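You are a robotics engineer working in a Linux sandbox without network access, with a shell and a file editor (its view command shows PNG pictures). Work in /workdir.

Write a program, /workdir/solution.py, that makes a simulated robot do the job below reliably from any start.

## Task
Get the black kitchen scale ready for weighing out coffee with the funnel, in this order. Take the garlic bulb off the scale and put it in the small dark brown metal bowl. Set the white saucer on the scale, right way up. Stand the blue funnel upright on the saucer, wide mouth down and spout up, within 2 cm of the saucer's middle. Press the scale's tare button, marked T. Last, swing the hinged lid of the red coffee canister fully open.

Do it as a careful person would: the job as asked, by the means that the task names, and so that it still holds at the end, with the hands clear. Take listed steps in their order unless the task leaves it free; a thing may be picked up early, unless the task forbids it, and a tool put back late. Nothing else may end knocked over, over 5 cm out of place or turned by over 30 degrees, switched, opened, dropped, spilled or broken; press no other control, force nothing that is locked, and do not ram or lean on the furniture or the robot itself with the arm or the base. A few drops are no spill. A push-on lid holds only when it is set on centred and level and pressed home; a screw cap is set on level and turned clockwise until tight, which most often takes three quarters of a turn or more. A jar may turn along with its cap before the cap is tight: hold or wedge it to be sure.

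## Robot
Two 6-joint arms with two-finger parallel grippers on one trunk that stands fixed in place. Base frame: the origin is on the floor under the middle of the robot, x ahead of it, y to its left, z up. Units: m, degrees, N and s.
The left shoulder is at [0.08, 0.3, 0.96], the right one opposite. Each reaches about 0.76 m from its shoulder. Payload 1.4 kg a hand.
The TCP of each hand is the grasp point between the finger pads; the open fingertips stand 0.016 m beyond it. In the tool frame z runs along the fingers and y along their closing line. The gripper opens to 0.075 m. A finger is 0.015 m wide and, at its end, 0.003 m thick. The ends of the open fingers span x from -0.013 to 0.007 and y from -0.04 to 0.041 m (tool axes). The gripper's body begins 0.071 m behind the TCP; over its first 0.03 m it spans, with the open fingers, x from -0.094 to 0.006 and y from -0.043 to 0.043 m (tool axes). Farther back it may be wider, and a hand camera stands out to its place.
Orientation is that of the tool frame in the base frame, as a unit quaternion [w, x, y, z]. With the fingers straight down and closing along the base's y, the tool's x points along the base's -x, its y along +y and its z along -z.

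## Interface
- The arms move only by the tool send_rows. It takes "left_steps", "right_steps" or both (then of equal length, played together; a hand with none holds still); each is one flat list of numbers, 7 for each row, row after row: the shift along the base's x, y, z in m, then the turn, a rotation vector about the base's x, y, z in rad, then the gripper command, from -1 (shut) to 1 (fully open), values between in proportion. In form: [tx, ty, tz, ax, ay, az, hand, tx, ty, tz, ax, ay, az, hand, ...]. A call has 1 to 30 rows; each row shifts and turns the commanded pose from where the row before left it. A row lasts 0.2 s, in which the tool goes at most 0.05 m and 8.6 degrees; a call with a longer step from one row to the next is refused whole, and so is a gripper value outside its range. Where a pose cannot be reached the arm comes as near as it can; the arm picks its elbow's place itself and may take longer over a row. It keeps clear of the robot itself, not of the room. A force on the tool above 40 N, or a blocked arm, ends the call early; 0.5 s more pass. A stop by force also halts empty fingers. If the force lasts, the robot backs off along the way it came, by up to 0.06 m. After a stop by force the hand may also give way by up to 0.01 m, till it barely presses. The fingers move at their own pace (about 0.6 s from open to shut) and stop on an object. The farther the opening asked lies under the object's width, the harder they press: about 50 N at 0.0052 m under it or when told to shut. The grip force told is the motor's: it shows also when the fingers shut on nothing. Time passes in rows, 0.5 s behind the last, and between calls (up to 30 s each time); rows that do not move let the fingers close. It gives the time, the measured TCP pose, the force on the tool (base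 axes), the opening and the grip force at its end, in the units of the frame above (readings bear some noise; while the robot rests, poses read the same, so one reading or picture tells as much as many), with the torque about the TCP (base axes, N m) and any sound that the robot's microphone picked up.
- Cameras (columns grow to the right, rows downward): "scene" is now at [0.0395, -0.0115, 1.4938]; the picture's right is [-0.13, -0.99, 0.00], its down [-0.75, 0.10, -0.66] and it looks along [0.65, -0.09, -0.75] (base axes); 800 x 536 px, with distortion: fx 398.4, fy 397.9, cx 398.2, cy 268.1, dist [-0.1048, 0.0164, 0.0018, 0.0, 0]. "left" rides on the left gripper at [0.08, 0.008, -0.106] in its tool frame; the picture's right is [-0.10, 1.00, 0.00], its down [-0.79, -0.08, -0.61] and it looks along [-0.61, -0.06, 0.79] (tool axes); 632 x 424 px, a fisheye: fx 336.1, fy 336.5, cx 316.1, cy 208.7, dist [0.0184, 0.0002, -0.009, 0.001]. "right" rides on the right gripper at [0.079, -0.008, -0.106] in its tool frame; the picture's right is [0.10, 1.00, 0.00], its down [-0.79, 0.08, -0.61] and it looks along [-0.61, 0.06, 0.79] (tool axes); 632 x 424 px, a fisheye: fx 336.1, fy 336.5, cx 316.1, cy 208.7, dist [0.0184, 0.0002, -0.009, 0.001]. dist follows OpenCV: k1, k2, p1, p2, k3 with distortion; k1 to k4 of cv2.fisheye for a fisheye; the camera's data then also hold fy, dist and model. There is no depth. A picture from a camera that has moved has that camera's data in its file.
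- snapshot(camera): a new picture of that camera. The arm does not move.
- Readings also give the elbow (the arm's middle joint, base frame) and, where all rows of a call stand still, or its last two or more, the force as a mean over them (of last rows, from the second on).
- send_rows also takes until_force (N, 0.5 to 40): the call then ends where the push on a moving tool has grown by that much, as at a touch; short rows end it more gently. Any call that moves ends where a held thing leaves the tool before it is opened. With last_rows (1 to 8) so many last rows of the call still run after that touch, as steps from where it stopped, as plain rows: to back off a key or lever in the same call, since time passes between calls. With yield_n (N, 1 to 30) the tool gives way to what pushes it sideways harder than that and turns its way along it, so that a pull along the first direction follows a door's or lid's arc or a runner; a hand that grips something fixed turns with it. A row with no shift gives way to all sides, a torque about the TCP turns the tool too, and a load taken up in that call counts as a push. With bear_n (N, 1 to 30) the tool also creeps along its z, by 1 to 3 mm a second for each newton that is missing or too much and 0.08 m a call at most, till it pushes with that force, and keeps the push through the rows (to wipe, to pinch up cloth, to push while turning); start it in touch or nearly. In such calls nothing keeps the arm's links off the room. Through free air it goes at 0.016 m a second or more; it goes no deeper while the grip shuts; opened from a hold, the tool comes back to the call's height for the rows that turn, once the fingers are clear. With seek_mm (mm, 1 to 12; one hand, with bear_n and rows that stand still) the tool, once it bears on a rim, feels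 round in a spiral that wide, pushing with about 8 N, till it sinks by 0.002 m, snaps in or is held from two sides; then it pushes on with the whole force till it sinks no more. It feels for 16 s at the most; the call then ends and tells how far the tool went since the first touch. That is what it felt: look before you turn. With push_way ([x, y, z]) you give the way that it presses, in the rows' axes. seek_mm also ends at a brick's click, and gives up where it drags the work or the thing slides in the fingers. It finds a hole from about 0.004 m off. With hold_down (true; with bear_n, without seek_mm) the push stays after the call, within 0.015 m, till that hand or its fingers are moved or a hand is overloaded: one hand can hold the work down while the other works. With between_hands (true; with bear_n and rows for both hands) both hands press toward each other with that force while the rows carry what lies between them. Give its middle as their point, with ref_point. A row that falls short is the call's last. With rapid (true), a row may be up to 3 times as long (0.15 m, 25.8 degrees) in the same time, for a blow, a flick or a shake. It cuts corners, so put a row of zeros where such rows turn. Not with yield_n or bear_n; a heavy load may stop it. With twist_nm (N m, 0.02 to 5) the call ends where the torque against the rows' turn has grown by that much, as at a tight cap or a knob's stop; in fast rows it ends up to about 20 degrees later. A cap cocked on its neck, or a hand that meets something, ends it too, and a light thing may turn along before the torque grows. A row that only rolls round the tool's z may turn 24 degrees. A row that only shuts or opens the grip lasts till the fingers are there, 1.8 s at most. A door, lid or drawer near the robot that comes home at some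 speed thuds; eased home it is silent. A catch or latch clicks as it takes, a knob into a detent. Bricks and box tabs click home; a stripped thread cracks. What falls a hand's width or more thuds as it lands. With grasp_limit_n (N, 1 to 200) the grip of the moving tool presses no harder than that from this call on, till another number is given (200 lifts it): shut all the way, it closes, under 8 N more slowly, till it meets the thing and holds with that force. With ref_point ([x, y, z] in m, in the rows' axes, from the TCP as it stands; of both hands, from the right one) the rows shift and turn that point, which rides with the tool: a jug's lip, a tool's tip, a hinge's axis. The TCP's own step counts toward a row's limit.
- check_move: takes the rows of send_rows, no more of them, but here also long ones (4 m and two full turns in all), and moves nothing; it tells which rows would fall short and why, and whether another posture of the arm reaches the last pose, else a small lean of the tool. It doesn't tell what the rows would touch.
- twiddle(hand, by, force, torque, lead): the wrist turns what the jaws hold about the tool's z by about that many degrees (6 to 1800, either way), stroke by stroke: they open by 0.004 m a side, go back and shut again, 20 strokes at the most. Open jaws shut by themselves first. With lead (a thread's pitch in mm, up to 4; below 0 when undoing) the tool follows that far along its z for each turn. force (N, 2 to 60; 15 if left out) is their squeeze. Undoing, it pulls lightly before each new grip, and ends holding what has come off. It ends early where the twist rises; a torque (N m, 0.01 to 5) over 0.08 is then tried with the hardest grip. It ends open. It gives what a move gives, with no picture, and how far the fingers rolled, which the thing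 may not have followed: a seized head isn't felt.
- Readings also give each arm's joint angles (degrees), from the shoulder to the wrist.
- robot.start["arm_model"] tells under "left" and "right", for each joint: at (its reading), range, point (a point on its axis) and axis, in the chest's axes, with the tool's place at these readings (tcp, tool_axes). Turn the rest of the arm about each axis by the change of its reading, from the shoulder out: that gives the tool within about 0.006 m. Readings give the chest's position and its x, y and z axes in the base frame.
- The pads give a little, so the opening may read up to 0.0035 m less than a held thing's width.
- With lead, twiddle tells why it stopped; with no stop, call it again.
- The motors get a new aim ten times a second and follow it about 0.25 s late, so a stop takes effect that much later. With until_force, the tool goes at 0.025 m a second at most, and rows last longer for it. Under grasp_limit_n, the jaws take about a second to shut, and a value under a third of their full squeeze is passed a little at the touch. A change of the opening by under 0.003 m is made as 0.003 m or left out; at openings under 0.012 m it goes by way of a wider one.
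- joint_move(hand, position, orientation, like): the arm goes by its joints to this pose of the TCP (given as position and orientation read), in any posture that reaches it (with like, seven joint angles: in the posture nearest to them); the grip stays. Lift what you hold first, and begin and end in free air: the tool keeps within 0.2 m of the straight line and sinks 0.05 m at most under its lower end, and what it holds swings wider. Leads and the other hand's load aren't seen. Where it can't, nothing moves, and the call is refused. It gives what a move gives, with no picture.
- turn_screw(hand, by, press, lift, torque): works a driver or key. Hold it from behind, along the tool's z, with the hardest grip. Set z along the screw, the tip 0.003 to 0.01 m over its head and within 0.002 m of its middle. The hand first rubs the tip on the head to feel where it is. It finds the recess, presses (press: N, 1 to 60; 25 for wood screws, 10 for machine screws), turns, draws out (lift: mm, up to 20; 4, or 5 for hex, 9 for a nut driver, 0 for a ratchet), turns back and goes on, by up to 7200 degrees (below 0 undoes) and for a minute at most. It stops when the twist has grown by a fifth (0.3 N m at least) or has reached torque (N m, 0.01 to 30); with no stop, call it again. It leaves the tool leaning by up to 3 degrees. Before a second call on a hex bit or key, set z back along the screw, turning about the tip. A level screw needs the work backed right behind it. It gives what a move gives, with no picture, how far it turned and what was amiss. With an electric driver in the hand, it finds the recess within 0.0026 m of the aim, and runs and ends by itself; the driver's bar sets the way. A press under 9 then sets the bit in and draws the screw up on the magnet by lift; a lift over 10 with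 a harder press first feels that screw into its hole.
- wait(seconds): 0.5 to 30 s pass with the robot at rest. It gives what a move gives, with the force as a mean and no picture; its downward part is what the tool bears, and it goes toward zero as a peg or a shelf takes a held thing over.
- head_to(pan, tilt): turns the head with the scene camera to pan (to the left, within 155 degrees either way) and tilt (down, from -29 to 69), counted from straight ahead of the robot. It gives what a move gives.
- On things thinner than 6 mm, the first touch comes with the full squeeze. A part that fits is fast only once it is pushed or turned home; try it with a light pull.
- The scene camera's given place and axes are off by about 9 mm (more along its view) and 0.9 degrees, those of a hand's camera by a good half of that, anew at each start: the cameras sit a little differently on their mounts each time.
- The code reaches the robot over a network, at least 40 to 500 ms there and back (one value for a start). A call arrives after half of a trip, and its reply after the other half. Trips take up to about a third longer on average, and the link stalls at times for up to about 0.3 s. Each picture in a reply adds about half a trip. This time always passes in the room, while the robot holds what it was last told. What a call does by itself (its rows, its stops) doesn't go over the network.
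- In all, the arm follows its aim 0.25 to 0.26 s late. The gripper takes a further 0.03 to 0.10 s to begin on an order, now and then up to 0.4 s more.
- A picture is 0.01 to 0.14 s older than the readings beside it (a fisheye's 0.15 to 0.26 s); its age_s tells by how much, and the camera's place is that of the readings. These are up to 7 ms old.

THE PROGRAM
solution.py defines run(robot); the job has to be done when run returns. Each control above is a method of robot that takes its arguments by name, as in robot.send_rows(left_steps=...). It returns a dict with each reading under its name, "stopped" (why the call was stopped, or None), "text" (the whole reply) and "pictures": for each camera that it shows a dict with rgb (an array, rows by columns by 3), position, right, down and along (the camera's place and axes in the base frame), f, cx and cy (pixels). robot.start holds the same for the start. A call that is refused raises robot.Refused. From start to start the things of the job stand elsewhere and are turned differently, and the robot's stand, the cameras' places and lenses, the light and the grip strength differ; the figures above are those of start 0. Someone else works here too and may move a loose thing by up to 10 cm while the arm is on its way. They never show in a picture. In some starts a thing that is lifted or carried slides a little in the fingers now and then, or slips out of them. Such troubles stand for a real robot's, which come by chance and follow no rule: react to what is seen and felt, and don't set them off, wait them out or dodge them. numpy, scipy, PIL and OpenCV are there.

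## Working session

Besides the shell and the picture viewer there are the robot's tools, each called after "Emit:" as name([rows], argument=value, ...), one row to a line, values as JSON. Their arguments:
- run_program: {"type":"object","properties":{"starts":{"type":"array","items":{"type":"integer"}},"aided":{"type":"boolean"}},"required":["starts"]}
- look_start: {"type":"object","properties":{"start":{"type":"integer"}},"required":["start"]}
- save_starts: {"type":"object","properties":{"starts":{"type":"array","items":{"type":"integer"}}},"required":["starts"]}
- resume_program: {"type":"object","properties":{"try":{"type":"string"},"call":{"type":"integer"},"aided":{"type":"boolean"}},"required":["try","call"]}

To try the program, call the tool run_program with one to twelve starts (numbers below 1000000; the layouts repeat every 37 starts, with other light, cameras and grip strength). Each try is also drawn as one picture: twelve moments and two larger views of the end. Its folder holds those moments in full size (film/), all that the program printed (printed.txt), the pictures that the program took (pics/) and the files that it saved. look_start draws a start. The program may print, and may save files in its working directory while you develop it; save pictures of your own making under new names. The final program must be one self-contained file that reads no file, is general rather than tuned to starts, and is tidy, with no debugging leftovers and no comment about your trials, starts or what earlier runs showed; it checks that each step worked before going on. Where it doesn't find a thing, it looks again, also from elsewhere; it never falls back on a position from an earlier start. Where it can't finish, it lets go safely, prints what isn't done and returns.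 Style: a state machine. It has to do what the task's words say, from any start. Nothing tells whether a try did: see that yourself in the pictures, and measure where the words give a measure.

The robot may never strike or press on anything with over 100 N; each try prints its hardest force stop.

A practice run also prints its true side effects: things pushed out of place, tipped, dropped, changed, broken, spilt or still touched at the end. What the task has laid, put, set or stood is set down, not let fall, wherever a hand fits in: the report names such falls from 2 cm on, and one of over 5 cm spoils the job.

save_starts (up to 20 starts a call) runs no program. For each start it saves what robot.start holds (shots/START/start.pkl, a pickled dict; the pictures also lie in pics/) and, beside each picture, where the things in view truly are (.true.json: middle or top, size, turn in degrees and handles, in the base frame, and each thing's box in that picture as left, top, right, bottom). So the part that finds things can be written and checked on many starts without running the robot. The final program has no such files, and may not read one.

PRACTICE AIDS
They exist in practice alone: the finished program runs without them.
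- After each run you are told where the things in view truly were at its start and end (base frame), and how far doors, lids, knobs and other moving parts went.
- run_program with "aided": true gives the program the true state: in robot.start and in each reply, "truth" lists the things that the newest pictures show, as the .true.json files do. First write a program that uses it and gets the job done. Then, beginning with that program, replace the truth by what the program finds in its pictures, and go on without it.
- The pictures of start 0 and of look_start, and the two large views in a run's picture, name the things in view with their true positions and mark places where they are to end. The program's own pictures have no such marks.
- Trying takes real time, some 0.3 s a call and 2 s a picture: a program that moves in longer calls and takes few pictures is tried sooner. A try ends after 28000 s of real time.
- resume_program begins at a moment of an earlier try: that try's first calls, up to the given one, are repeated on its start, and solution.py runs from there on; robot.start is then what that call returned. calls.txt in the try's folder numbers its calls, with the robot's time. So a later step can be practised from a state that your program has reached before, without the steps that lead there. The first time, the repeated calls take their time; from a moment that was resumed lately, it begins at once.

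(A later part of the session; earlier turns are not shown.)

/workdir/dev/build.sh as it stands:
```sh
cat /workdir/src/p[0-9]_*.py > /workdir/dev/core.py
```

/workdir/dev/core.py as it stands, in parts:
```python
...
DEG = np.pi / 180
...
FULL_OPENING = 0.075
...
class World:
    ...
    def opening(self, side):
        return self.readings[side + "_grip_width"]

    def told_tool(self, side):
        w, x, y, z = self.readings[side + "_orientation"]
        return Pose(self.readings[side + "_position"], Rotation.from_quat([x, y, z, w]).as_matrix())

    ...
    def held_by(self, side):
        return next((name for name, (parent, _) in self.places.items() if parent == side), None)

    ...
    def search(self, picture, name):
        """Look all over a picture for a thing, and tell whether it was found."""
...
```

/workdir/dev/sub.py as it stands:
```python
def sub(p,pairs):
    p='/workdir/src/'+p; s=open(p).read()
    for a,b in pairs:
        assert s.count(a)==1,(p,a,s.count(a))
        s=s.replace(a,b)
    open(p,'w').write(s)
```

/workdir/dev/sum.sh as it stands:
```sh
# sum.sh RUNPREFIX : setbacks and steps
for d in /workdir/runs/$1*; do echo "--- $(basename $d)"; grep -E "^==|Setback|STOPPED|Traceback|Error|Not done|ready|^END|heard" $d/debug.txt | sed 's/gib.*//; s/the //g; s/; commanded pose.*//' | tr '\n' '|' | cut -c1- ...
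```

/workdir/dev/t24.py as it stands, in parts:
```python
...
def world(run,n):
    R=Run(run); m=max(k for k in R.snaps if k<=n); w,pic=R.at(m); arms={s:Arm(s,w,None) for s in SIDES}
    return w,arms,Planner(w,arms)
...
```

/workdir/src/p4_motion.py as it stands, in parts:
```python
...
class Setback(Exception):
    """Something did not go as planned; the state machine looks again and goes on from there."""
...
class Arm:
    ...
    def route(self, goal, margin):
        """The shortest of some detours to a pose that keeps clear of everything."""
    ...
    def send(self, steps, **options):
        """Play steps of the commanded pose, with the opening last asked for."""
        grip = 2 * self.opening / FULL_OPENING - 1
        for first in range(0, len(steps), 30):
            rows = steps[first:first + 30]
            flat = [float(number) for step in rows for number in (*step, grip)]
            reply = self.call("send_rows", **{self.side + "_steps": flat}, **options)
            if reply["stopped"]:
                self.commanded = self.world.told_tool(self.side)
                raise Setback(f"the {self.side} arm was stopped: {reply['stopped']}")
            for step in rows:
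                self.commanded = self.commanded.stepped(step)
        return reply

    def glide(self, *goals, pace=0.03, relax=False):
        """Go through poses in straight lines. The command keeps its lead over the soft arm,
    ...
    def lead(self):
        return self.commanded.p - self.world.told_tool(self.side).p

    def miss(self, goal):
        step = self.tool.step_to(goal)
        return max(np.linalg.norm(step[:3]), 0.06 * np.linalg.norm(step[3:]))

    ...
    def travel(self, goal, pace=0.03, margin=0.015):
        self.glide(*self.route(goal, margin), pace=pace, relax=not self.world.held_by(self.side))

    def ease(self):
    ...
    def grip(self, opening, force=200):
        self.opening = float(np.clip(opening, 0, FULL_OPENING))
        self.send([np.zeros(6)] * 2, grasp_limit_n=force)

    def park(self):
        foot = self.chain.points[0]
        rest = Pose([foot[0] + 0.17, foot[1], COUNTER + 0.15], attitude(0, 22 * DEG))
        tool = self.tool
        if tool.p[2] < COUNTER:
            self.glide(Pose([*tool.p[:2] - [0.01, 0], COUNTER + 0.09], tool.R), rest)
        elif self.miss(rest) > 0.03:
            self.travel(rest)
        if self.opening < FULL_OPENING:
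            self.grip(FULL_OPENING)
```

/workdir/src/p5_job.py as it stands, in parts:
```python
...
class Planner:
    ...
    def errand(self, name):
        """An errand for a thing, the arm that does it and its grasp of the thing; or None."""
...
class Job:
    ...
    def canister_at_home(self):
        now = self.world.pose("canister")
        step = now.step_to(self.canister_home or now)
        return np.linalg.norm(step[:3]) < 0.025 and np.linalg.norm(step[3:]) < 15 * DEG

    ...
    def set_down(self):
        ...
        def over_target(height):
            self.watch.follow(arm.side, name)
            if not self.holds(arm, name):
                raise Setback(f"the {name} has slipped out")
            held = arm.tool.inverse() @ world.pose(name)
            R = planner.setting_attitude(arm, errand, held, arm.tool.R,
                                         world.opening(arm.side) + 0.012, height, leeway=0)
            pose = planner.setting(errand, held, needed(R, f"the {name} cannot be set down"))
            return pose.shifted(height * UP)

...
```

```bash
cd /workdir/dev && python3 - <<'E'
from sub import sub
sub('p4_motion.py',[
('''            if reply["stopped"]:
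                self.commanded = self.world.told_tool(self.side)
                raise Setback(f"the {self.side} arm was stopped: {reply['stopped']}")
            for step in rows:
''','''            if reply["stopped"] or "out of reach" in reply["text"]:
                self.commanded = self.world.told_tool(self.side)
                if reply["stopped"]:
                    raise Setback(f"the {self.side} arm was stopped: {reply['stopped']}")
                break
            for step in rows:
'''),
('''        self.glide(*self.route(goal, margin), pace=pace, relax=not self.world.held_by(self.side))
''','''        """Go to a pose in free air. An arm that ends far from it has lost track of its command."""
        self.glide(*self.route(goal, margin), pace=pace, relax=not self.world.held_by(self.side))
        if self.miss(goal) > 0.035:
            self.commanded = self.world.told_tool(self.side)
            raise Setback(f"the {self.side} arm has not got where it was sent")
'''),
('''        if self.opening < FULL_OPENING:
            self.grip(FULL_OPENING)''','''        if np.linalg.norm(self.lead()) > 0.02:
            self.commanded = self.world.told_tool(self.side)
        if self.opening < FULL_OPENING:
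            self.grip(FULL_OPENING)'''),
('''        """Go to a pose in free air. An arm that ends far from it has lost track of its command."""
''',''),
])
sub('p5_job.py',[
('''                                         world.opening(arm.side) + 0.012, height, leeway=0)''',
 '''                                         world.opening(arm.side) + 0.012, errand.hover, leeway=0)'''),
('''np.linalg.norm(step[:3]) < 0.025 and np.linalg.norm(step[3:]) < 15 * DEG''','''np.linalg.norm(step[:3]) < 0.02 and np.linalg.norm(step[3:]) < 15 * DEG'''),
])
E
sh build.sh; grep -n "height" ../src/p5_job.py | head -30; python3 - <<'E'
import glob,re,numpy as np
rows=[]
for d in sorted(glob.glob('/workdir/runs/02[5-9]*')+glob.glob('/workdir/runs/03*')):
    if '125' in d: continue
    for l in open(d+'/debug.txt'):
        m=re.search(r'via\d.*err \[([^\]]*)\] ([\d.]+)deg',l)
        if m and 'lead [0. 0. 0.]' not in l:
            e=np.array(m.group(1).split(),float); rows.append((np.linalg.norm(e),float(m.group(2)),d[-14:],l.strip()[:120]))
rows.sort(reverse=True)
print(len(rows))
for r in rows[:12]: print('%.0f'%r[0],*r[1:])
E
```

```text
98:    def setting_attitude(self, arm, errand, held, R, opening, height, leeway):
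99:        """An attitude for setting down from a height, as level as can be, what is held so;
112:            if arm.fits([pose, pose.shifted(height * UP)], opening, spare, 0.003 * leeway, leeway):
120:            arm, height = self.arms[side], errand.hover + leeway * errand.reserve
128:                        arm, errand, grasp.inverse(), R, 0.015, height, leeway) is not None:
440:        def over_place(height):
441:            return place.shifted(height * UP) @ world.pose("canister").inverse() @ arm.tool
499:        def over_target(height):
507:            return pose.shifted(height * UP)
526:        height = thing(SHAPES[name][0].points)[:, 2].min() - world.ground(name, thing.p).max()
527:        arm.settle(arm.tool.shifted(-height * UP), pace=0.006)
1043
43 6.5 ns/025_start71 #301 t478 l -> (696 209 961) h23 t58 r0 via1 err [ -9.   1. -42.] 6.5deg lead [14. -3. 39.] w73.7
24 4.6 ns/028_start32 #148 t236 r -> (588 4 1054) h30 t49 r1 via2 err [ 5. -1. 23.] 4.6deg lead [ -4.   0. -36.] w17.1
18 1.0 s/031_start133 #125 t207 r -> (589 97 1051) h37 t82 r-0 via1 err [-1. -3. 18.] 1.0deg lead [ 1.  3. -0.] w16.5
18 1.7 ns/025_start56 #32 t51 l -> (606 19 960) h-27 t47 r0 via1 err [  0.   3. -18.] 1.7deg lead [ 2. -3. 14.] w47.4
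17 2.2 ns/027_start21 #32 t55 l -> (558 -82 959) h-37 t56 r0 via1 err [  1.   3. -17.] 2.2deg lead [ 1. -2. 13.] w47.8
17 2.1 uns/026_start6 #65 t126 l -> (557 -27 960) h-33 t44 r0 via1 err [ -4.  -2. -16.] 2.1deg lead [ 4.  2. 14.] w42.8
15 0.8 ns/028_start36 #131 t176 r -> (600 44 1052) h32 t61 r0 via1 err [-2. -3. 15.] 0.8deg lead [ 4.  4. -3.] w16.5
15 1.7 ns/030_start31 #401 t534 l -> (612 140 953) h20 t64 r0 via9 err [  2.  10. -11.] 1.7deg lead [ -2. -10.  11.] w75.0
14 1.6 ns/030_start31 #510 t667 l -> (615 172 954) h3 t63 r0 via9 err [  2.  10. -10.] 1.6deg lead [ -2. -10.  10.] w75.0
14 1.6 ns/030_start31 #475 t622 l -> (608 161 953) h10 t65 r0 via9 err [  1.  10. -10.] 1.6deg lead [ -2. -10.  10.] w75.0
14 2.0 ns/030_start31 #591 t766 l -> (588 199 958) h-12 t63 r-0 via1 err [ -2.   7. -12.] 2.0deg lead [ 2. -7. 12.] w75.0
14 1.2 ns/025_start56 #159 t237 r -> (650 55 1050) h31 t70 r-1 via1 err [-0. -0. 14.] 1.2deg lead [ 1.  1. -2.] w16.8
```

```bash
cd /workdir && grep -n -B16 -A16 "#301 t478" runs/025_start71/debug.txt | cut -c1-200; grep -n -B6 -A8 "#148 t236" runs/028_start32/debug.txt | cut -c1-200
```

```text
235- #280 t444 r -> (230 -300 1050) h0 t22 r0 via2 err [ 0. -1. -4.] 0.8deg lead [-0.  1.  4.] w74.9
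236- #283 look scene  can+(-3 -1 -1)y-60/-55 sca+ sau+(0 0 -0) fun+(-1 -3 3)L3/3 bow+(2 -2 1) lid+24/23 
237-== the canister back in its place gib True zero True
238- #284 look left  can+(-3 -1 -1)y-58/-55 sca+ bow+(3 -2 1) lid+24/23 
239- #285 t453 l -> (472 235 961) h-35 t58 r0 via1 err [-4. -0.  1.] 0.6deg lead [ 4.  0. -1.] w74.9
240- #287 look left  can+(-3 -1 -1)y-56/-55 sca+(0 0 -0) fun+(-1 -3 3)L3/3 bow+(3 -2 1) lid+24/23 
241- #288 t457 l -> (487 223 958) h-34 t58 r0  err [2. 1. 2.] 1.0deg lead [ 1. -0. -1.] w74.9
242- #289 t458 l -> (487 223 958) h-34 t58 r0  err [ 1.  0. -0.] 0.2deg lead [ 1. -1. -1.] w74.9
243- #291 look left  can+(-3 -1 -1)y-55/-55 sca+(0 0 -0) fun+(-1 -3 3)L3/3 bow+(3 -3 1) lid+24/23 
244- #292 t462 l -> (517 201 953) h-33 t58 r0  err [-3.  1. -1.] 0.6deg lead [ 4. -2. -0.] w74.9
245- #293 t463 l -> (517 201 953) h-33 t58 r0  err [-1.  0.  0.] 0.3deg lead [ 5. -2. -0.] w74.9
246- #295 look left  can+(-4 -1 -1)y-55/-55 bow+(4 -3 1) lid+24/23 
247- #296 t469 l -> (538 185 950) h-32 t58 r0  err [1. 1. 2.] 0.4deg lead [ 4. -3. -3.] w74.9
248- #297 grip 0.0741 5.9 0.0749 0.1
249- #298 grip 0.0737 31.3 0.0749 0.1
250- #300 look left  can+(-5 -1 -1)y-55/-55 fun+(-1 -3 3)L3/3 bow+(4 -3 1) 
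251: #301 t478 l -> (696 209 961) h23 t58 r0 via1 err [ -9.   1. -42.] 6.5deg lead [14. -3. 39.] w73.7
252- #303 look left  can+(-8 -0 -13)L5/1y-0/0 
253- #304 look left  canX(-8 -0 -13)L5/0y-0/0 
254- #304 look left  can+(0 -2 1)y0/0 
255- #305 grip 0.0749 0.1 0.0749 0.0
256- #306 t486 l -> (632 178 963) h23 t58 r0  err [ 4.  7. -2.] 2.2deg lead [-5. -6.  2.] w74.9
257- #308 look left  can+(-3 1 -0)y-7/-6 fun+(-1 -3 3)L3/3 lid+24/23 
258- #309 t493 l -> (230 300 1050) h0 t22 r0 via1 err [-0.  1. -3.] 0.6deg lead [ 0. -1.  2.] w74.9
259- #312 look scene  can+ sca+ sau+(0 0 -0) fun+(-1 -3 4)L3/3 bow+(4 -3 1) lid+24/23 
260-== the lid fully open gib True zero True
261- #313 look left  can+ sca+ bow+(4 -3 1) lid+24/23 
262- #314 t503 l -> (577 237 1005) h-11 t85 r90 via1 err [-5. -1.  1.] 0.5deg lead [ 5.  1. -1.] w0.0
263- #316 look left  can+(-3 2 -1)y-5/-6 fun+(-1 -3 4)L3/3 lid+23/23 
264- #317 t507 l -> (622 228 1005) h-11 t85 r90  err [1. 2. 4.] 0.8deg lead [ 4. -1. -5.] w0.0
265- #318 t508 l -> (622 228 1005) h-11 t85 r90  err [1. 0. 1.] 0.5deg lead [ 3. -1. -6.] w0.0
266- #320 look left  can+(-2 2 -0)y-4/-6 lid+23/23 
267- #321 t513 l -> (666 219 1005) h-11 t85 r90  err [-0.  0. -1.] 0.2deg lead [ 3. -1. -6.] w0.0
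118- #141 STOPPED stopped in row 6 (right hand): the force on the tool passed its limit at 40 N (the readings are from after the stop); the commanded pose is now the measured one
119- #141 t216 r -> (575 -312 1028) h-1 t50 r0 via2 err [-28. 292.  41.] 32.2deg lead [0. 0. 0.] w17.1
120-Setback: the right arm was stopped: stopped in row 6 (right hand): the force on the tool passed its limit at 40 N (the readings are from after the stop); the commanded pose is now the measured one
121- #143 t224 r -> (575 -312 1028) h-1 t50 r0 via1 err [-8.  9. -7.] 3.2deg lead [ -2.  -2. -15.] w17.1
122- #146 look scene  can+ sca+(0 0 -0) sau+(1 1 -0) fun+(8 -5 1)L4/3 bow+(3 -2 1) lid+0/-0 
123- #147 look right  sau+(1 1 -0) fun+(6 -4 3)L3/3 bow+(3 -2 1) 
124: #148 t236 r -> (588 4 1054) h30 t49 r1 via2 err [ 5. -1. 23.] 4.6deg lead [ -4.   0. -36.] w17.1
125- #150 look right  can+(-3 2 0)y1/0 fun+(5 1 3)L2/3 lid+0/-0 
126- #151 look scene  can+(-3 2 0)y1/0 sca+(0 0 -0) sau+(0 -0 -0) fun+(1 -1 2)L1/3 bow+(3 -2 1) lid+0/-0 
127- #152 look right  can+(-3 2 0)y1/0 fun+(2 -0 4)L1/3 lid+0/-0 
128- #153 t242 r -> (588 4 1042) h30 t49 r1  err [ 2.  0. -4.] 0.2deg lead [ -2.   1. -10.] w17.1
129- #154 t244 r -> (588 4 1042) h30 t49 r1  err [ 1.  0. -2.] 0.2deg lead [-3.  1. -8.] w17.1
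130- #155 t245 r -> (588 4 1042) h30 t49 r1  err [-2. -1.  5.] 0.1deg lead [ -1.   2. -12.] w17.1
131- #156 t246 r -> (588 4 1042) h30 t49 r1  err [-0.  0. -2.] 0.5deg lead [ -1.   1. -10.] w17.1
132- #158 look right  can+(-3 2 0)y1/0 sau+(0 -0 -0) fun+(1 1 5)L0/4 lid+0/-0 
```

```bash
cd /workdir/dev && python3 - <<'E'
from sub import sub
sub('p4_motion.py',[
('''        if self.miss(goal) > 0.035:
            self.commanded = self.world.told_tool(self.side)
''','''        if self.miss(goal) > 0.05:
'''),
])
E
sh build.sh; python3 -c "import core"; cat sol_dev.py; diff sol_dev.py ../solution.py && echo same
```

```text
import sys; sys.path.insert(0,'/workdir/dev')
from devjob import *
def run(robot):
    play(lambda: DevJob(robot))
same
```

Emit:
run_program(starts=[125,10,11,12,13,14,34,1], aided=true)

```text
start 125: the program ran to its end; ended at 542 s after 323 calls; force stops 0; side effects: none; picture: runs/032_start125/film.png
truly, at the start (base frame, m): garlic middle [0.587, -0.009, 0.936], turned 164.0 degrees; copper bowl middle [0.508, -0.176, 0.93], turned 108.0 degrees; saucer middle [0.501, 0.32, 0.911], turned 92.0 degrees; kitchen scale pan top [0.598, 0.05, 0.918], turned -90.0 degrees; funnel middle [0.647, -0.151, 0.962], turned -90.0 degrees; kitchen scale tare button middle [0.494, -0.005, 0.919], slid to -0.0 (shut 0.0, open 0.002); coffee canister lid middle [0.658, 0.25, 0.989], turned to -0.0 degrees (shut 0.0, open 105.0); silicone pot grip middle [0.35, -0.492, 1.051], turned -90.0 degrees; silicone pot grip middle [0.35, -0.575, 1.051], turned -90.0 degrees; coffee canister middle [0.66, 0.25, 0.942], turned -90.0 degrees; kitchen scale middle [0.58, 0.05, 0.909], turned -90.0 degrees; matches box middle [0.68, -0.29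, 0.915], turned -90.0 degrees; oven function knob middle [0.391, -0.527, 1.18], turned to 0.0 degrees (shut 0.0, open 120.0); printed tea towel middle [0.35, -0.682, 0.968], its own corners [[0.34, -0.624, 0.824], [0.345, -0.733, 0.823], [0.353, -0.736, 0.862], [0.359, -0.625, 0.859]], 6% lying open; front right gas knob middle [0.56, 0.6, 0.919], turned to 0.0 degrees (shut 0.0, open 180.0); utensil unit top drawer middle [0.644, -0.165, 0.719], slid to 0.0 (shut 0.0, open 0.43)
truly, at the end (base frame, m): garlic middle [0.498, -0.175, 0.924], turned 153.0 degrees; copper bowl middle [0.508, -0.176, 0.93], turned 109.0 degrees; saucer middle [0.596, 0.046, 0.929], turned 69.0 degrees; kitchen scale pan top [0.598, 0.05, 0.918], turned -90.0 degrees; funnel middle [0.594, 0.038, 1.001], turned -104.0 degrees; kitchen scale tare button middle [0.494, -0.005, 0.919], slid to -0.0 (shut 0.0, open 0.002); coffee canister lid middle [0.711, 0.244, 1.03], turned to 105.0 degrees (shut 0.0, open 105.0); silicone pot grip middle [0.35, -0.492, 1.051], turned -90.0 degrees; silicone pot grip middle [0.35, -0.575, 1.051], turned -90.0 degrees; oven function knob middle [0.391, -0.527, 1.18], turned to 0.0 degrees (shut 0.0, open 120.0); printed tea towel middle [0.35, -0.682, 0.968], its own corners [[0.34, -0.624, 0.824], [0.345, -0.733, 0.823], [0.353, -0.736, 0.862], [0.359, -0.625, 0.859]], 6% lying open; strainer middle [0.6, -0.373, 1.291], turned -90.0 degrees
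truly, parts that move: kitchen scale tare button slides from 0 (shut) to 2 (open) mm: -0 at the start, -0 to 2 on the way, -0 at the end; coffee canister lid turns from 0 (shut) to 105 (open) degrees: -0 at the start, -0 to 105 on the way, 105 at the end; oven function knob turns from 0 (shut) to 120 (open) degrees: 0 at the start, 0 to 0 on the way, 0 at the end; front right gas knob turns from 0 (shut) to 180 (open) degrees: 0 at the start, 0 to 0 on the way, 0 at the end; utensil unit top drawer slides from 0 (shut) to 430 (open) mm: 0 at the start, 0 to 0 on the way, 0 at the end; oven door turns from 0 (shut) to 88 (open) degrees: -0 at the start, -0 to -0 on the way, -0 at the end; utensil unit second drawer slides from 0 (shut) to 430 (open) mm: 0 at the start, 0 to 0 on the way, 0 at the end; back right gas knob turns from 0 (shut) to 180 (open) degrees: 0 at the start, 0 to 0 on the way, 0 at the end

start 10: the program ran to its end; ended at 486 s after 354 calls; force stops 0; side effects: none; picture: runs/032_start10/film.png
truly, at the start (base frame, m): garlic middle [0.524, 0.084, 0.936], turned 107.0 degrees; copper bowl middle [0.46, -0.117, 0.93], turned 57.0 degrees; saucer middle [0.498, 0.293, 0.911], turned -179.0 degrees; kitchen scale pan top [0.598, 0.05, 0.918], turned -90.0 degrees; funnel middle [0.67, -0.167, 0.962], turned -90.0 degrees; kitchen scale tare button middle [0.494, -0.005, 0.919], slid to -0.0 (shut 0.0, open 0.002); coffee canister lid middle [0.658, 0.25, 0.989], turned to -0.0 degrees (shut 0.0, open 105.0); silicone pot grip middle [0.35, -0.492, 1.051], turned -90.0 degrees; coffee canister middle [0.66, 0.25, 0.942], turned -90.0 degrees; kitchen scale middle [0.58, 0.05, 0.909], turned -90.0 degrees; matches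 box middle [0.68, -0.29, 0.915], turned -90.0 degrees; printed tea towel middle [0.35, -0.682, 0.968], its own corners [[0.34, -0.624, 0.824], [0.345, -0.733, 0.823], [0.353, -0.736, 0.862], [0.359, -0.625, 0.859]], 6% lying open; front right gas knob middle [0.56, 0.6, 0.919], turned to 0.0 degrees (shut 0.0, open 180.0); utensil unit top drawer middle [0.644, -0.165, 0.719], slid to 0.0 (shut 0.0, open 0.43); oven door middle [0.408, -0.697, 0.888], turned to -0.0 degrees (shut 0.0, open 88.0); back right gas knob middle [0.56, 0.663, 0.919], turned to 0.0 degrees (shut 0.0, open 180.0)
truly, at the end (base frame, m): garlic middle [0.458, -0.117, 0.923], turned 84.0 degrees; copper bowl middle [0.46, -0.117, 0.93], turned 57.0 degrees; saucer middle [0.597, 0.041, 0.929], turned 158.0 degrees; funnel middle [0.601, 0.033, 1.001], turned -70.0 degrees; kitchen scale tare button middle [0.494, -0.005, 0.919], slid to -0.0 (shut 0.0, open 0.002); coffee canister lid middle [0.716, 0.25, 1.03], turned to 105.0 degrees (shut 0.0, open 105.0); silicone pot grip middle [0.35, -0.492, 1.051], turned -90.0 degrees; silicone pot grip middle [0.35, -0.575, 1.051], turned -90.0 degrees; oven function knob middle [0.391, -0.527, 1.18], turned to 0.0 degrees (shut 0.0, open 120.0); printed tea towel middle [0.35, -0.682, 0.968], its own corners [[0.34, -0.624, 0.824], [0.345, -0.733, 0.823], [0.353, -0.736, 0.862], [0.359, -0.625, 0.859]], 6% lying open; strainer middle [0.6, -0.373, 1.291], turned -90.0 degrees; kitchen scale middle [0.58, 0.05, 0.909], turned -90.0 degrees; coffee canister middle [0.662, 0.25, 0.942], turned -90.0 degrees
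truly, parts that move: kitchen scale tare button slides from 0 (shut) to 2 (open) mm: -0 at the start, -0 to 1.1 on the way, -0 at the end; coffee canister lid turns from 0 (shut) to 105 (open) degrees: -0 at the start, -0 to 105 on the way, 105 at the end; front right gas knob turns from 0 (shut) to 180 (open) degrees: 0 at the start, 0 to 0 on the way, 0 at the end; utensil unit top drawer slides from 0 (shut) to 430 (open) mm: 0 at the start, 0 to 0 on the way, 0 at the end; oven door turns from 0 (shut) to 88 (open) degrees: -0 at the start, -0 to -0 on the way, -0 at the end; back right gas knob turns from 0 (shut) to 180 (open) degrees: 0 at the start, 0 to 0 on the way, 0 at the end; oven function knob turns from 0 (shut) to 120 (open) degrees: 0 at the start, 0 to 0 on the way, 0 at the end; utensil unit second drawer slides from 0 (shut) to 430 (open) mm: 0 at the start, 0 to 0 on the way, 0 at the end

start 11: the program ran to its end; ended at 514 s after 379 calls; force stops 0; side effects: none; picture: runs/032_start11/film.png
truly, at the start (base frame, m): garlic middle [0.591, -0.011, 0.936], turned -119.0 degrees; copper bowl middle [0.486, -0.272, 0.93], turned 157.0 degrees; saucer middle [0.48, 0.256, 0.911], turned -146.0 degrees; kitchen scale pan top [0.598, 0.0, 0.918], turned -90.0 degrees; funnel middle [0.658, -0.195, 0.962], turned -90.0 degrees; kitchen scale tare button middle [0.494, -0.055, 0.919], slid to -0.0 (shut 0.0, open 0.002); coffee canister lid middle [0.658, 0.2, 0.989], turned to -0.0 degrees (shut 0.0, open 105.0); silicone pot grip middle [0.35, -0.542, 1.051], turned -90.0 degrees; front right gas knob middle [0.56, 0.55, 0.919], turned to 0.0 degrees (shut 0.0, open 180.0); coffee canister middle [0.66, 0.2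, 0.942], turned -90.0 degrees; matches box middle [0.68, -0.34, 0.915], turned -90.0 degrees; silicone pot grip middle [0.35, -0.626, 1.051], turned -90.0 degrees; utensil unit top drawer middle [0.644, -0.215, 0.719], slid to 0.0 (shut 0.0, open 0.43); kitchen scale middle [0.58, 0.0, 0.909], turned -90.0 degrees; back right gas knob middle [0.56, 0.613, 0.919], turned to 0.0 degrees (shut 0.0, open 180.0)
truly, at the end (base frame, m): garlic middle [0.483, -0.275, 0.923], turned -165.0 degrees; copper bowl middle [0.486, -0.275, 0.93], turned 149.0 degrees; saucer middle [0.597, -0.005, 0.929], turned -165.0 degrees; funnel middle [0.603, -0.016, 1.0], turned -71.0 degrees; kitchen scale tare button middle [0.494, -0.055, 0.919], slid to -0.0 (shut 0.0, open 0.002); coffee canister lid middle [0.716, 0.199, 1.03], turned to 105.0 degrees (shut 0.0, open 105.0); silicone pot grip middle [0.35, -0.542, 1.051], turned -90.0 degrees; silicone pot grip middle [0.35, -0.626, 1.051], turned -90.0 degrees; oven function knob middle [0.391, -0.577, 1.18], turned to 0.0 degrees (shut 0.0, open 120.0); front right gas knob middle [0.56, 0.55, 0.919], turned to 0.0 degrees (shut 0.0, open 180.0); strainer middle [0.6, -0.423, 1.291], turned -90.0 degrees
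truly, parts that move: kitchen scale tare button slides from 0 (shut) to 2 (open) mm: -0 at the start, -0 to 2 on the way, -0 at the end; coffee canister lid turns from 0 (shut) to 105 (open) degrees: -0 at the start, -0 to 105 on the way, 105 at the end; front right gas knob turns from 0 (shut) to 180 (open) degrees: 0 at the start, 0 to 0 on the way, 0 at the end; utensil unit top drawer slides from 0 (shut) to 430 (open) mm: 0 at the start, 0 to 0 on the way, 0 at the end; back right gas knob turns from 0 (shut) to 180 (open) degrees: 0 at the start, 0 to 0 on the way, 0 at the end; oven function knob turns from 0 (shut) to 120 (open) degrees: 0 at the start, 0 to 0 on the way, 0 at the end; back middle gas knob turns from 0 (shut) to 180 (open) degrees: 0 at the start, 0 to 0 on the way, 0 at the end; kettle whistle turns from 0 (shut) to 70 (open) degrees: -0 at the start, -0 to -0 on the way, -0 at the end

start 12: the program ran to its end; ended at 487 s after 325 calls; force stops 0; side effects: none; picture: runs/032_start12/film.png
truly, at the start (base frame, m): garlic middle [0.607, -0.035, 0.936], turned 151.0 degrees; copper bowl middle [0.534, -0.271, 0.93], turned -89.0 degrees; saucer middle [0.531, 0.236, 0.911], turned -61.0 degrees; kitchen scale pan top [0.648, 0.0, 0.918], turned -90.0 degrees; funnel middle [0.715, -0.206, 0.962], turned -90.0 degrees; kitchen scale tare button middle [0.544, -0.055, 0.919], slid to -0.0 (shut 0.0, open 0.002); coffee canister lid middle [0.708, 0.2, 0.989], turned to -0.0 degrees (shut 0.0, open 105.0); silicone pot grip middle [0.4, -0.542, 1.051], turned -90.0 degrees; front right gas knob middle [0.61, 0.55, 0.919], turned to 0.0 degrees (shut 0.0, open 180.0); coffee canister middle [0.71, 0.2,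 0.942], turned -90.0 degrees; kitchen scale middle [0.63, 0.0, 0.909], turned -90.0 degrees; back right gas knob middle [0.61, 0.613, 0.919], turned to 0.0 degrees (shut 0.0, open 180.0); matches box middle [0.73, -0.34, 0.915], turned -90.0 degrees; utensil unit top drawer middle [0.694, -0.215, 0.719], slid to 0.0 (shut 0.0, open 0.43); back middle gas knob middle [0.61, 0.675, 0.919], turned to 0.0 degrees (shut 0.0, open 180.0); printed tea towel middle [0.4, -0.732, 0.968], its own corners [[0.39, -0.674, 0.824], [0.395, -0.783, 0.823], [0.403, -0.786, 0.862], [0.409, -0.675, 0.859]], 6% lying open
truly, at the end (base frame, m): garlic middle [0.523, -0.267, 0.924], turned 142.0 degrees; copper bowl middle [0.534, -0.271, 0.93], turned -88.0 degrees; saucer middle [0.647, -0.002, 0.929], turned -76.0 degrees; funnel middle [0.653, -0.012, 1.0], turned -62.0 degrees; kitchen scale tare button middle [0.544, -0.055, 0.919], slid to -0.0 (shut 0.0, open 0.002); coffee canister lid middle [0.766, 0.198, 1.03], turned to 105.0 degrees (shut 0.0, open 105.0); silicone pot grip middle [0.4, -0.542, 1.051], turned -90.0 degrees; silicone pot grip middle [0.4, -0.626, 1.051], turned -90.0 degrees; oven function knob middle [0.441, -0.577, 1.18], turned to 0.0 degrees (shut 0.0, open 120.0)
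truly, parts that move: kitchen scale tare button slides from 0 (shut) to 2 (open) mm: -0 at the start, -0 to 1.7 on the way, -0 at the end; coffee canister lid turns from 0 (shut) to 105 (open) degrees: -0 at the start, -0 to 105 on the way, 105 at the end; front right gas knob turns from 0 (shut) to 180 (open) degrees: 0 at the start, 0 to 0 on the way, 0 at the end; back right gas knob turns from 0 (shut) to 180 (open) degrees: 0 at the start, 0 to 0 on the way, 0 at the end; utensil unit top drawer slides from 0 (shut) to 430 (open) mm: 0 at the start, 0 to 0 on the way, 0 at the end; back middle gas knob turns from 0 (shut) to 180 (open) degrees: 0 at the start, 0 to 0 on the way, 0 at the end; oven function knob turns from 0 (shut) to 120 (open) degrees: 0 at the start, 0 to 0 on the way, 0 at the end; kettle whistle turns from 0 (shut) to 70 (open) degrees: -0 at the start, -0 to -0 on the way, -0 at the end

start 13: the program ran to its end; ended at 472 s after 329 calls; force stops 0; side effects: none; picture: runs/032_start13/film.png
truly, at the start (base frame, m): garlic middle [0.522, 0.024, 0.936], turned 86.0 degrees; copper bowl middle [0.451, -0.257, 0.93], turned 90.0 degrees; saucer middle [0.526, 0.24, 0.911], turned 81.0 degrees; kitchen scale pan top [0.598, 0.0, 0.918], turned -90.0 degrees; funnel middle [0.626, -0.225, 0.962], turned -90.0 degrees; kitchen scale tare button middle [0.494, -0.055, 0.919], slid to -0.0 (shut 0.0, open 0.002); coffee canister lid middle [0.658, 0.2, 0.989], turned to -0.0 degrees (shut 0.0, open 105.0); silicone pot grip middle [0.35, -0.542, 1.051], turned -90.0 degrees; front right gas knob middle [0.56, 0.55, 0.919], turned to 0.0 degrees (shut 0.0, open 180.0); coffee canister middle [0.66, 0.2, 0.942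], turned -90.0 degrees; silicone pot grip middle [0.35, -0.626, 1.051], turned -90.0 degrees; matches box middle [0.68, -0.34, 0.915], turned -90.0 degrees; utensil unit top drawer middle [0.644, -0.215, 0.719], slid to 0.0 (shut 0.0, open 0.43); back right gas knob middle [0.56, 0.613, 0.919], turned to 0.0 degrees (shut 0.0, open 180.0); kitchen scale middle [0.58, 0.0, 0.909], turned -90.0 degrees; oven function knob middle [0.391, -0.577, 1.18], turned to 0.0 degrees (shut 0.0, open 120.0)
truly, at the end (base frame, m): garlic middle [0.45, -0.255, 0.924], turned 53.0 degrees; copper bowl middle [0.451, -0.257, 0.93], turned 88.0 degrees; saucer middle [0.597, -0.003, 0.929], turned 61.0 degrees; funnel middle [0.601, -0.014, 1.0], turned -71.0 degrees; kitchen scale tare button middle [0.494, -0.055, 0.919], slid to -0.0 (shut 0.0, open 0.002); coffee canister lid middle [0.714, 0.196, 1.03], turned to 105.0 degrees (shut 0.0, open 105.0); silicone pot grip middle [0.35, -0.542, 1.051], turned -90.0 degrees; silicone pot grip middle [0.35, -0.626, 1.051], turned -90.0 degrees; oven function knob middle [0.391, -0.577, 1.18], turned to 0.0 degrees (shut 0.0, open 120.0); front right gas knob middle [0.56, 0.55, 0.919], turned to 0.0 degrees (shut 0.0, open 180.0); strainer middle [0.6, -0.423, 1.291], turned -90.0 degrees; coffee canister middle [0.66, 0.198, 0.942], turned -92.0 degrees; printed tea towel middle [0.35, -0.732, 0.968], its own corners [[0.34, -0.674, 0.824], [0.345, -0.783, 0.823], [0.353, -0.786, 0.862], [0.359, -0.675, 0.859]], 6% lying open
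truly, parts that move: kitchen scale tare button slides from 0 (shut) to 2 (open) mm: -0 at the start, -0 to 2 on the way, -0 at the end; coffee canister lid turns from 0 (shut) to 105 (open) degrees: -0 at the start, -0 to 105 on the way, 105 at the end; front right gas knob turns from 0 (shut) to 180 (open) degrees: 0 at the start, 0 to 0 on the way, 0 at the end; utensil unit top drawer slides from 0 (shut) to 430 (open) mm: 0 at the start, 0 to 0 on the way, 0 at the end; back right gas knob turns from 0 (shut) to 180 (open) degrees: 0 at the start, 0 to 0 on the way, 0 at the end; oven function knob turns from 0 (shut) to 120 (open) degrees: 0 at the start, 0 to 0 on the way, 0 at the end; back middle gas knob turns from 0 (shut) to 180 (open) degrees: 0 at the start, 0 to 0 on the way, 0 at the end; kettle whistle turns from 0 (shut) to 70 (open) degrees: -0 at the start, -0 to -0 on the way, -0 at the end

start 14: the program ran to its end; ended at 454 s after 332 calls; force stops 0; side effects: none; picture: runs/032_start14/film.png
truly, at the start (base frame, m): garlic middle [0.587, -0.009, 0.936], turned 164.0 degrees; copper bowl middle [0.508, -0.176, 0.93], turned 108.0 degrees; saucer middle [0.501, 0.32, 0.911], turned 92.0 degrees; kitchen scale pan top [0.598, 0.05, 0.918], turned -90.0 degrees; funnel middle [0.647, -0.151, 0.962], turned -90.0 degrees; kitchen scale tare button middle [0.494, -0.005, 0.919], slid to -0.0 (shut 0.0, open 0.002); coffee canister lid middle [0.658, 0.25, 0.989], turned to -0.0 degrees (shut 0.0, open 105.0); coffee canister middle [0.66, 0.25, 0.942], turned -90.0 degrees; kitchen scale middle [0.58, 0.05, 0.909], turned -90.0 degrees; matches box middle [0.68, -0.29, 0.915], turned -90.0 degrees; front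 right gas knob middle [0.56, 0.6, 0.919], turned to 0.0 degrees (shut 0.0, open 180.0); printed tea towel middle [0.35, -0.682, 0.968], its own corners [[0.34, -0.624, 0.824], [0.345, -0.733, 0.823], [0.353, -0.736, 0.862], [0.359, -0.625, 0.859]], 6% lying open; utensil unit top drawer middle [0.644, -0.165, 0.719], slid to 0.0 (shut 0.0, open 0.43); oven door middle [0.408, -0.697, 0.888], turned to -0.0 degrees (shut 0.0, open 88.0); back right gas knob middle [0.56, 0.663, 0.919], turned to 0.0 degrees (shut 0.0, open 180.0)
truly, at the end (base frame, m): garlic middle [0.498, -0.175, 0.924], turned 155.0 degrees; copper bowl middle [0.507, -0.177, 0.93], turned 111.0 degrees; saucer middle [0.597, 0.045, 0.929], turned 67.0 degrees; kitchen scale pan top [0.598, 0.05, 0.918], turned -90.0 degrees; funnel middle [0.597, 0.034, 1.001], turned -93.0 degrees; kitchen scale tare button middle [0.494, -0.005, 0.919], slid to -0.0 (shut 0.0, open 0.002); coffee canister lid middle [0.713, 0.246, 1.03], turned to 105.0 degrees (shut 0.0, open 105.0); silicone pot grip middle [0.35, -0.492, 1.051], turned -90.0 degrees; silicone pot grip middle [0.35, -0.575, 1.051], turned -90.0 degrees; oven function knob middle [0.391, -0.527, 1.18], turned to 0.0 degrees (shut 0.0, open 120.0); printed tea towel middle [0.35, -0.682, 0.968], its own corners [[0.34, -0.624, 0.824], [0.345, -0.733, 0.823], [0.353, -0.736, 0.862], [0.359, -0.625, 0.859]], 6% lying open; strainer middle [0.6, -0.373, 1.291], turned -90.0 degrees; coffee canister middle [0.659, 0.249, 0.942], turned -93.0 degrees; kitchen scale middle [0.58, 0.05, 0.909], turned -90.0 degrees
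truly, parts that move: kitchen scale tare button slides from 0 (shut) to 2 (open) mm: -0 at the start, -0 to 2 on the way, -0 at the end; coffee canister lid turns from 0 (shut) to 105 (open) degrees: -0 at the start, -0 to 105 on the way, 105 at the end; front right gas knob turns from 0 (shut) to 180 (open) degrees: 0 at the start, 0 to 0 on the way, 0 at the end; utensil unit top drawer slides from 0 (shut) to 430 (open) mm: 0 at the start, 0 to 0 on the way, 0 at the end; oven door turns from 0 (shut) to 88 (open) degrees: -0 at the start, -0 to -0 on the way, -0 at the end; back right gas knob turns from 0 (shut) to 180 (open) degrees: 0 at the start, 0 to 0 on the way, 0 at the end; oven function knob turns from 0 (shut) to 120 (open) degrees: 0 at the start, 0 to 0 on the way, 0 at the end; utensil unit second drawer slides from 0 (shut) to 430 (open) mm: 0 at the start, 0 to 0 on the way, 0 at the end

start 34: the program ran to its end; ended at 489 s after 318 calls; force stops 0; side effects: none; picture: runs/032_start34/film.png
truly, at the start (base frame, m): garlic middle [0.579, -0.007, 0.936], turned -141.0 degrees; copper bowl middle [0.549, -0.215, 0.93], turned -94.0 degrees; saucer middle [0.561, 0.247, 0.911], turned 79.0 degrees; kitchen scale pan top [0.648, 0.0, 0.918], turned -90.0 degrees; funnel middle [0.721, -0.18, 0.962], turned -90.0 degrees; kitchen scale tare button middle [0.544, -0.055, 0.919], slid to -0.0 (shut 0.0, open 0.002); coffee canister lid middle [0.708, 0.2, 0.989], turned to -0.0 degrees (shut 0.0, open 105.0); front right gas knob middle [0.61, 0.55, 0.919], turned to 0.0 degrees (shut 0.0, open 180.0); matches box middle [0.73, -0.34, 0.915], turned -90.0 degrees; coffee canister middle [0.71, 0.2, 0.942], turned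 -90.0 degrees; utensil unit top drawer middle [0.694, -0.215, 0.719], slid to 0.0 (shut 0.0, open 0.43); kitchen scale middle [0.63, 0.0, 0.909], turned -90.0 degrees; back right gas knob middle [0.61, 0.613, 0.919], turned to 0.0 degrees (shut 0.0, open 180.0); back middle gas knob middle [0.61, 0.675, 0.919], turned to 0.0 degrees (shut 0.0, open 180.0)
truly, at the end (base frame, m): garlic middle [0.543, -0.218, 0.924], turned -168.0 degrees; copper bowl middle [0.549, -0.217, 0.93], turned -96.0 degrees; saucer middle [0.647, -0.005, 0.929], turned 61.0 degrees; funnel middle [0.654, -0.013, 1.0], turned -55.0 degrees; kitchen scale tare button middle [0.544, -0.055, 0.919], slid to -0.0 (shut 0.0, open 0.002); coffee canister lid middle [0.762, 0.198, 1.03], turned to 105.0 degrees (shut 0.0, open 105.0); silicone pot grip middle [0.4, -0.542, 1.051], turned -90.0 degrees; silicone pot grip middle [0.4, -0.626, 1.051], turned -90.0 degrees; oven function knob middle [0.441, -0.577, 1.18], turned to 0.0 degrees (shut 0.0, open 120.0)
truly, parts that move: kitchen scale tare button slides from 0 (shut) to 2 (open) mm: -0 at the start, -0 to 2 on the way, -0 at the end; coffee canister lid turns from 0 (shut) to 105 (open) degrees: -0 at the start, -0 to 105 on the way, 105 at the end; front right gas knob turns from 0 (shut) to 180 (open) degrees: 0 at the start, 0 to 0 on the way, 0 at the end; utensil unit top drawer slides from 0 (shut) to 430 (open) mm: 0 at the start, 0 to 0 on the way, 0 at the end; back right gas knob turns from 0 (shut) to 180 (open) degrees: 0 at the start, 0 to 0 on the way, 0 at the end; back middle gas knob turns from 0 (shut) to 180 (open) degrees: 0 at the start, 0 to 0 on the way, 0 at the end; oven function knob turns from 0 (shut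) to 120 (open) degrees: 0 at the start, 0 to 0 on the way, 0 at the end; utensil unit second drawer slides from 0 (shut) to 430 (open) mm: 0 at the start, 0 to 0 on the way, 0 at the end

start 1: the program ran to its end; ended at 568 s after 345 calls; force stops 0; side effects: none; picture: runs/032_start1/film.png
truly, at the start (base frame, m): garlic middle [0.638, -0.026, 0.936], turned 109.0 degrees; copper bowl middle [0.505, -0.315, 0.93], turned -76.0 degrees; saucer middle [0.48, 0.245, 0.911], turned -112.0 degrees; kitchen scale pan top [0.598, 0.0, 0.918], turned -90.0 degrees; funnel middle [0.674, -0.181, 0.962], turned -90.0 degrees; kitchen scale tare button middle [0.494, -0.055, 0.919], slid to -0.0 (shut 0.0, open 0.002); coffee canister lid middle [0.658, 0.2, 0.989], turned to -0.0 degrees (shut 0.0, open 105.0); silicone pot grip middle [0.35, -0.542, 1.051], turned -90.0 degrees; front right gas knob middle [0.56, 0.55, 0.919], turned to 0.0 degrees (shut 0.0, open 180.0); coffee canister middle [0.66, 0.2, 0.942], turned -90.0 degrees; silicone pot grip middle [0.35, -0.626, 1.051], turned -90.0 degrees; matches box middle [0.68, -0.34, 0.915], turned -90.0 degrees; utensil unit top drawer middle [0.644, -0.215, 0.719], slid to 0.0 (shut 0.0, open 0.43); back right gas knob middle [0.56, 0.613, 0.919], turned to 0.0 degrees (shut 0.0, open 180.0); kitchen scale middle [0.58, 0.0, 0.909], turned -90.0 degrees; oven function knob middle [0.391, -0.577, 1.18], turned to 0.0 degrees (shut 0.0, open 120.0)
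truly, at the end (base frame, m): garlic middle [0.504, -0.31, 0.924], turned 90.0 degrees; copper bowl middle [0.505, -0.315, 0.93], turned -77.0 degrees; saucer middle [0.597, -0.003, 0.929], turned -132.0 degrees; funnel middle [0.599, -0.012, 1.001], turned -74.0 degrees; kitchen scale tare button middle [0.494, -0.055, 0.919], slid to -0.0 (shut 0.0, open 0.002); coffee canister lid middle [0.716, 0.198, 1.03], turned to 105.0 degrees (shut 0.0, open 105.0); silicone pot grip middle [0.35, -0.542, 1.051], turned -90.0 degrees; oven function knob middle [0.391, -0.577, 1.18], turned to 0.0 degrees (shut 0.0, open 120.0); silicone pot grip middle [0.35, -0.626, 1.051], turned -90.0 degrees; front right gas knob middle [0.56, 0.55, 0.919], turned to 0.0 degrees (shut 0.0, open 180.0); strainer middle [0.6, -0.423, 1.291], turned -90.0 degrees
truly, parts that move: kitchen scale tare button slides from 0 (shut) to 2 (open) mm: -0 at the start, -0 to 2 on the way, -0 at the end; coffee canister lid turns from 0 (shut) to 105 (open) degrees: -0 at the start, -0 to 105 on the way, 105 at the end; front right gas knob turns from 0 (shut) to 180 (open) degrees: 0 at the start, 0 to 0 on the way, 0 at the end; utensil unit top drawer slides from 0 (shut) to 430 (open) mm: 0 at the start, 0 to 0 on the way, 0 at the end; back right gas knob turns from 0 (shut) to 180 (open) degrees: 0 at the start, 0 to 0 on the way, 0 at the end; oven function knob turns from 0 (shut) to 120 (open) degrees: 0 at the start, 0 to 0 on the way, 0 at the end; utensil unit second drawer slides from 0 (shut) to 430 (open) mm: 0 at the start, 0 to 0 on the way, 0 at the end; back middle gas knob turns from 0 (shut) to 180 (open) degrees: 0 at the start, 0 to 0 on the way, 0 at the end
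```

```bash
cd /workdir && sh dev/sum.sh 032 700; grep -n -A26 "== the scale tared" runs/032_start10/debug.txt | cut -c1-170
```

```text
--- 032_start1
== garlic in bowl |== saucer on scale |== funnel on saucer |== scale tared | #167 heard click|== lid's catch undone |== lid's catch undone |== canister back in its place |== lid fully open |The scale is ready and canister is open.|END 345 567.3|

--- 032_start10
== garlic in bowl | #33 STOPPED stopped in row 3 (right hand): held thing left tool|Setback: right arm was stopped: stopped in row 3 (right hand): held thing left tool|== garlic in bowl |== saucer on scale |== funnel on saucer |== scale tared | #182 heard click|== lid's catch undone |== lid's catch undone |== canister back in its place |== lid fully open |The scale is ready and canister is open.|END 354 486.3|

--- 032_start11
== garlic in bowl | #26 STOPPED stopped in row 3 (right hand): held thing left tool|Setback: right arm was stopped: stopped in row 3 (right hand): held thing left tool|Setback: garlic has slipped out.|== garlic in bowl |== saucer on scale |== funnel on saucer |== scale tared | #192 heard click| #196 heard click|== lid's catch undone |== lid's catch undone |== canister back in its place |== lid fully open |The scale is ready and canister is open.|END 379 513.4|

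--- 032_start12
== garlic in bowl |== saucer on scale |== funnel on saucer |== scale tared | #148 heard click|== lid's catch undone |== lid's catch undone |== canister back in its place |== lid fully open |The scale is ready and canister is open.|END 325 486.4|

--- 032_start125
== garlic in bowl |== saucer on scale |== funnel on saucer |== scale tared | #147 heard click| #151 heard click|== lid's catch undone |== lid's catch undone |== canister back in its place |== lid fully open |The scale is ready and canister is open.|END 323 541.0|

--- 032_start13
== garlic in bowl |== saucer on scale |== funnel on saucer |== scale tared | #153 heard click|== lid's catch undone |== lid's catch undone |== canister back in its place |== lid fully open |The scale is ready and canister is open.|END 329 471.9|

--- 032_start14
== garlic in bowl |== saucer on scale |== funnel on saucer |== scale tared | #155 heard click|== lid's catch undone |== lid's catch undone |== canister back in its place |== lid fully open |The scale is ready and canister is open.|END 332 453.8|

--- 032_start34
== garlic in bowl |== saucer on scale |== funnel on saucer |== scale tared | #142 heard click| #144 heard click|== lid's catch undone |== lid's catch undone |== canister back in its place |== lid fully open |The scale is ready and canister is open.|END 318 489.0|

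142:== the scale tared gib True zero False
143- #173 look right  can+(-1 2 -0)y1/0 sca+(0 0 -0) sau+(1 1 -1) fun+(2 -2 2)L2/3 bow+(2 -2 -0) lid+0/-0 
144- #174 t233 r -> (491 7 988) h35 t25 r0 via1 err [ 2. -3.  3.] 1.0deg lead [-2.  3. -3.] w0.0
145- #176 look right  can+(-1 2 -0)y1/0 sca+(0 0 -1) sau+(1 0 -1) fun+(2 -3 2)L2/3 bow+(2 -2 -0) 
146- #177 t237 r -> (491 7 953) h35 t25 r0  err [-1.  0. -8.] 1.4deg lead [-1.  3.  5.] w0.0
147- #178 t238 r -> (491 7 953) h35 t25 r0  err [ 0.  1. -2.] 0.4deg lead [-1.  2.  7.] w0.0
148- #180 look right  can+(-1 2 -0)y1/0 sca+(0 0 -1) sau+(1 0 -1) fun+(1 -3 3)L3/3 bow+(2 -2 -0) 
149- #181 t240 r -> (491 7 941) h35 t25 r0  err [-1.  1.  1.] 0.3deg lead [-0.  1.  7.] w0.0
150- #182 heard click
151- #182 t242 r -> (491 7 931) h35 t25 r0  err [0. 0. 7.] 0.6deg lead [-0.  1. -0.] w0.0
152- #183 t243 r -> (491 7 931) h35 t25 r0  err [ 0. -0.  6.] 0.7deg lead [-1.  1. -6.] w0.0
153- #184 t244 r -> (491 7 931) h35 t25 r0  err [0. 0. 6.] 0.7deg lead [ -1.   1. -12.] w0.0
154- #185 t245 r -> (491 7 931) h35 t25 r0  err [ 0. -0.  5.] 0.5deg lead [ -1.   1. -17.] w0.0
155- #186 t248 r -> (491 7 983) h35 t25 r0  err [1. 0. 5.] 0.6deg lead [-1. -0. -5.] w0.0
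156- #187 t251 r -> (230 -300 1050) h0 t22 r0 via1 err [ 1. -1.  1.] 0.4deg lead [-1.  1. -1.] w0.0
157- #188 grip 0.0745 0.1 0.0749 0.1
158- #191 look scene  can+(-1 2 -0)y1/0 sca+(0 0 -1) sau+(1 0 -1) fun+(2 -3 3)L3/3 bow+(2 -2 -0) lid+0/-0 
159-== the lid's catch undone gib True zero True
160- #192 look left  can+(-1 2 -0)y1/0 sca+(0 0 -1) sau+(1 0 -1) bow+(2 -2 -0) lid+0/-0 
161- #193 t260 l -> (569 226 961) h24 t58 r0 via1 err [-3. -1.  4.] 0.4deg lead [ 3.  1. -4.] w74.5
162- #195 look left  can+(-1 1 -0)y1/0 fun+(2 -2 3)L3/3 lid+0/-0 
163- #196 t264 l -> (587 234 958) h23 t58 r0  err [-0. -2.  1.] 0.5deg lead [ 2.  2. -4.] w74.5
164- #198 look left  can+(-1 1 -0)y1/0 fun+(2 -2 3)L3/3 lid+0/-0 
165- #199 t267 l -> (621 248 953) h23 t58 r0  err [ 1. -1.  1.] 0.5deg lead [ 1.  3. -5.] w74.5
166- #200 t268 l -> (621 248 953) h23 t58 r0  err [1. 0. 1.] 0.5deg lead [-0.  3. -6.] w74.5
167- #202 look left  can+(-2 1 -0)y1/0 lidX0/-0 
168- #202 search_lid False 0.4s 
```

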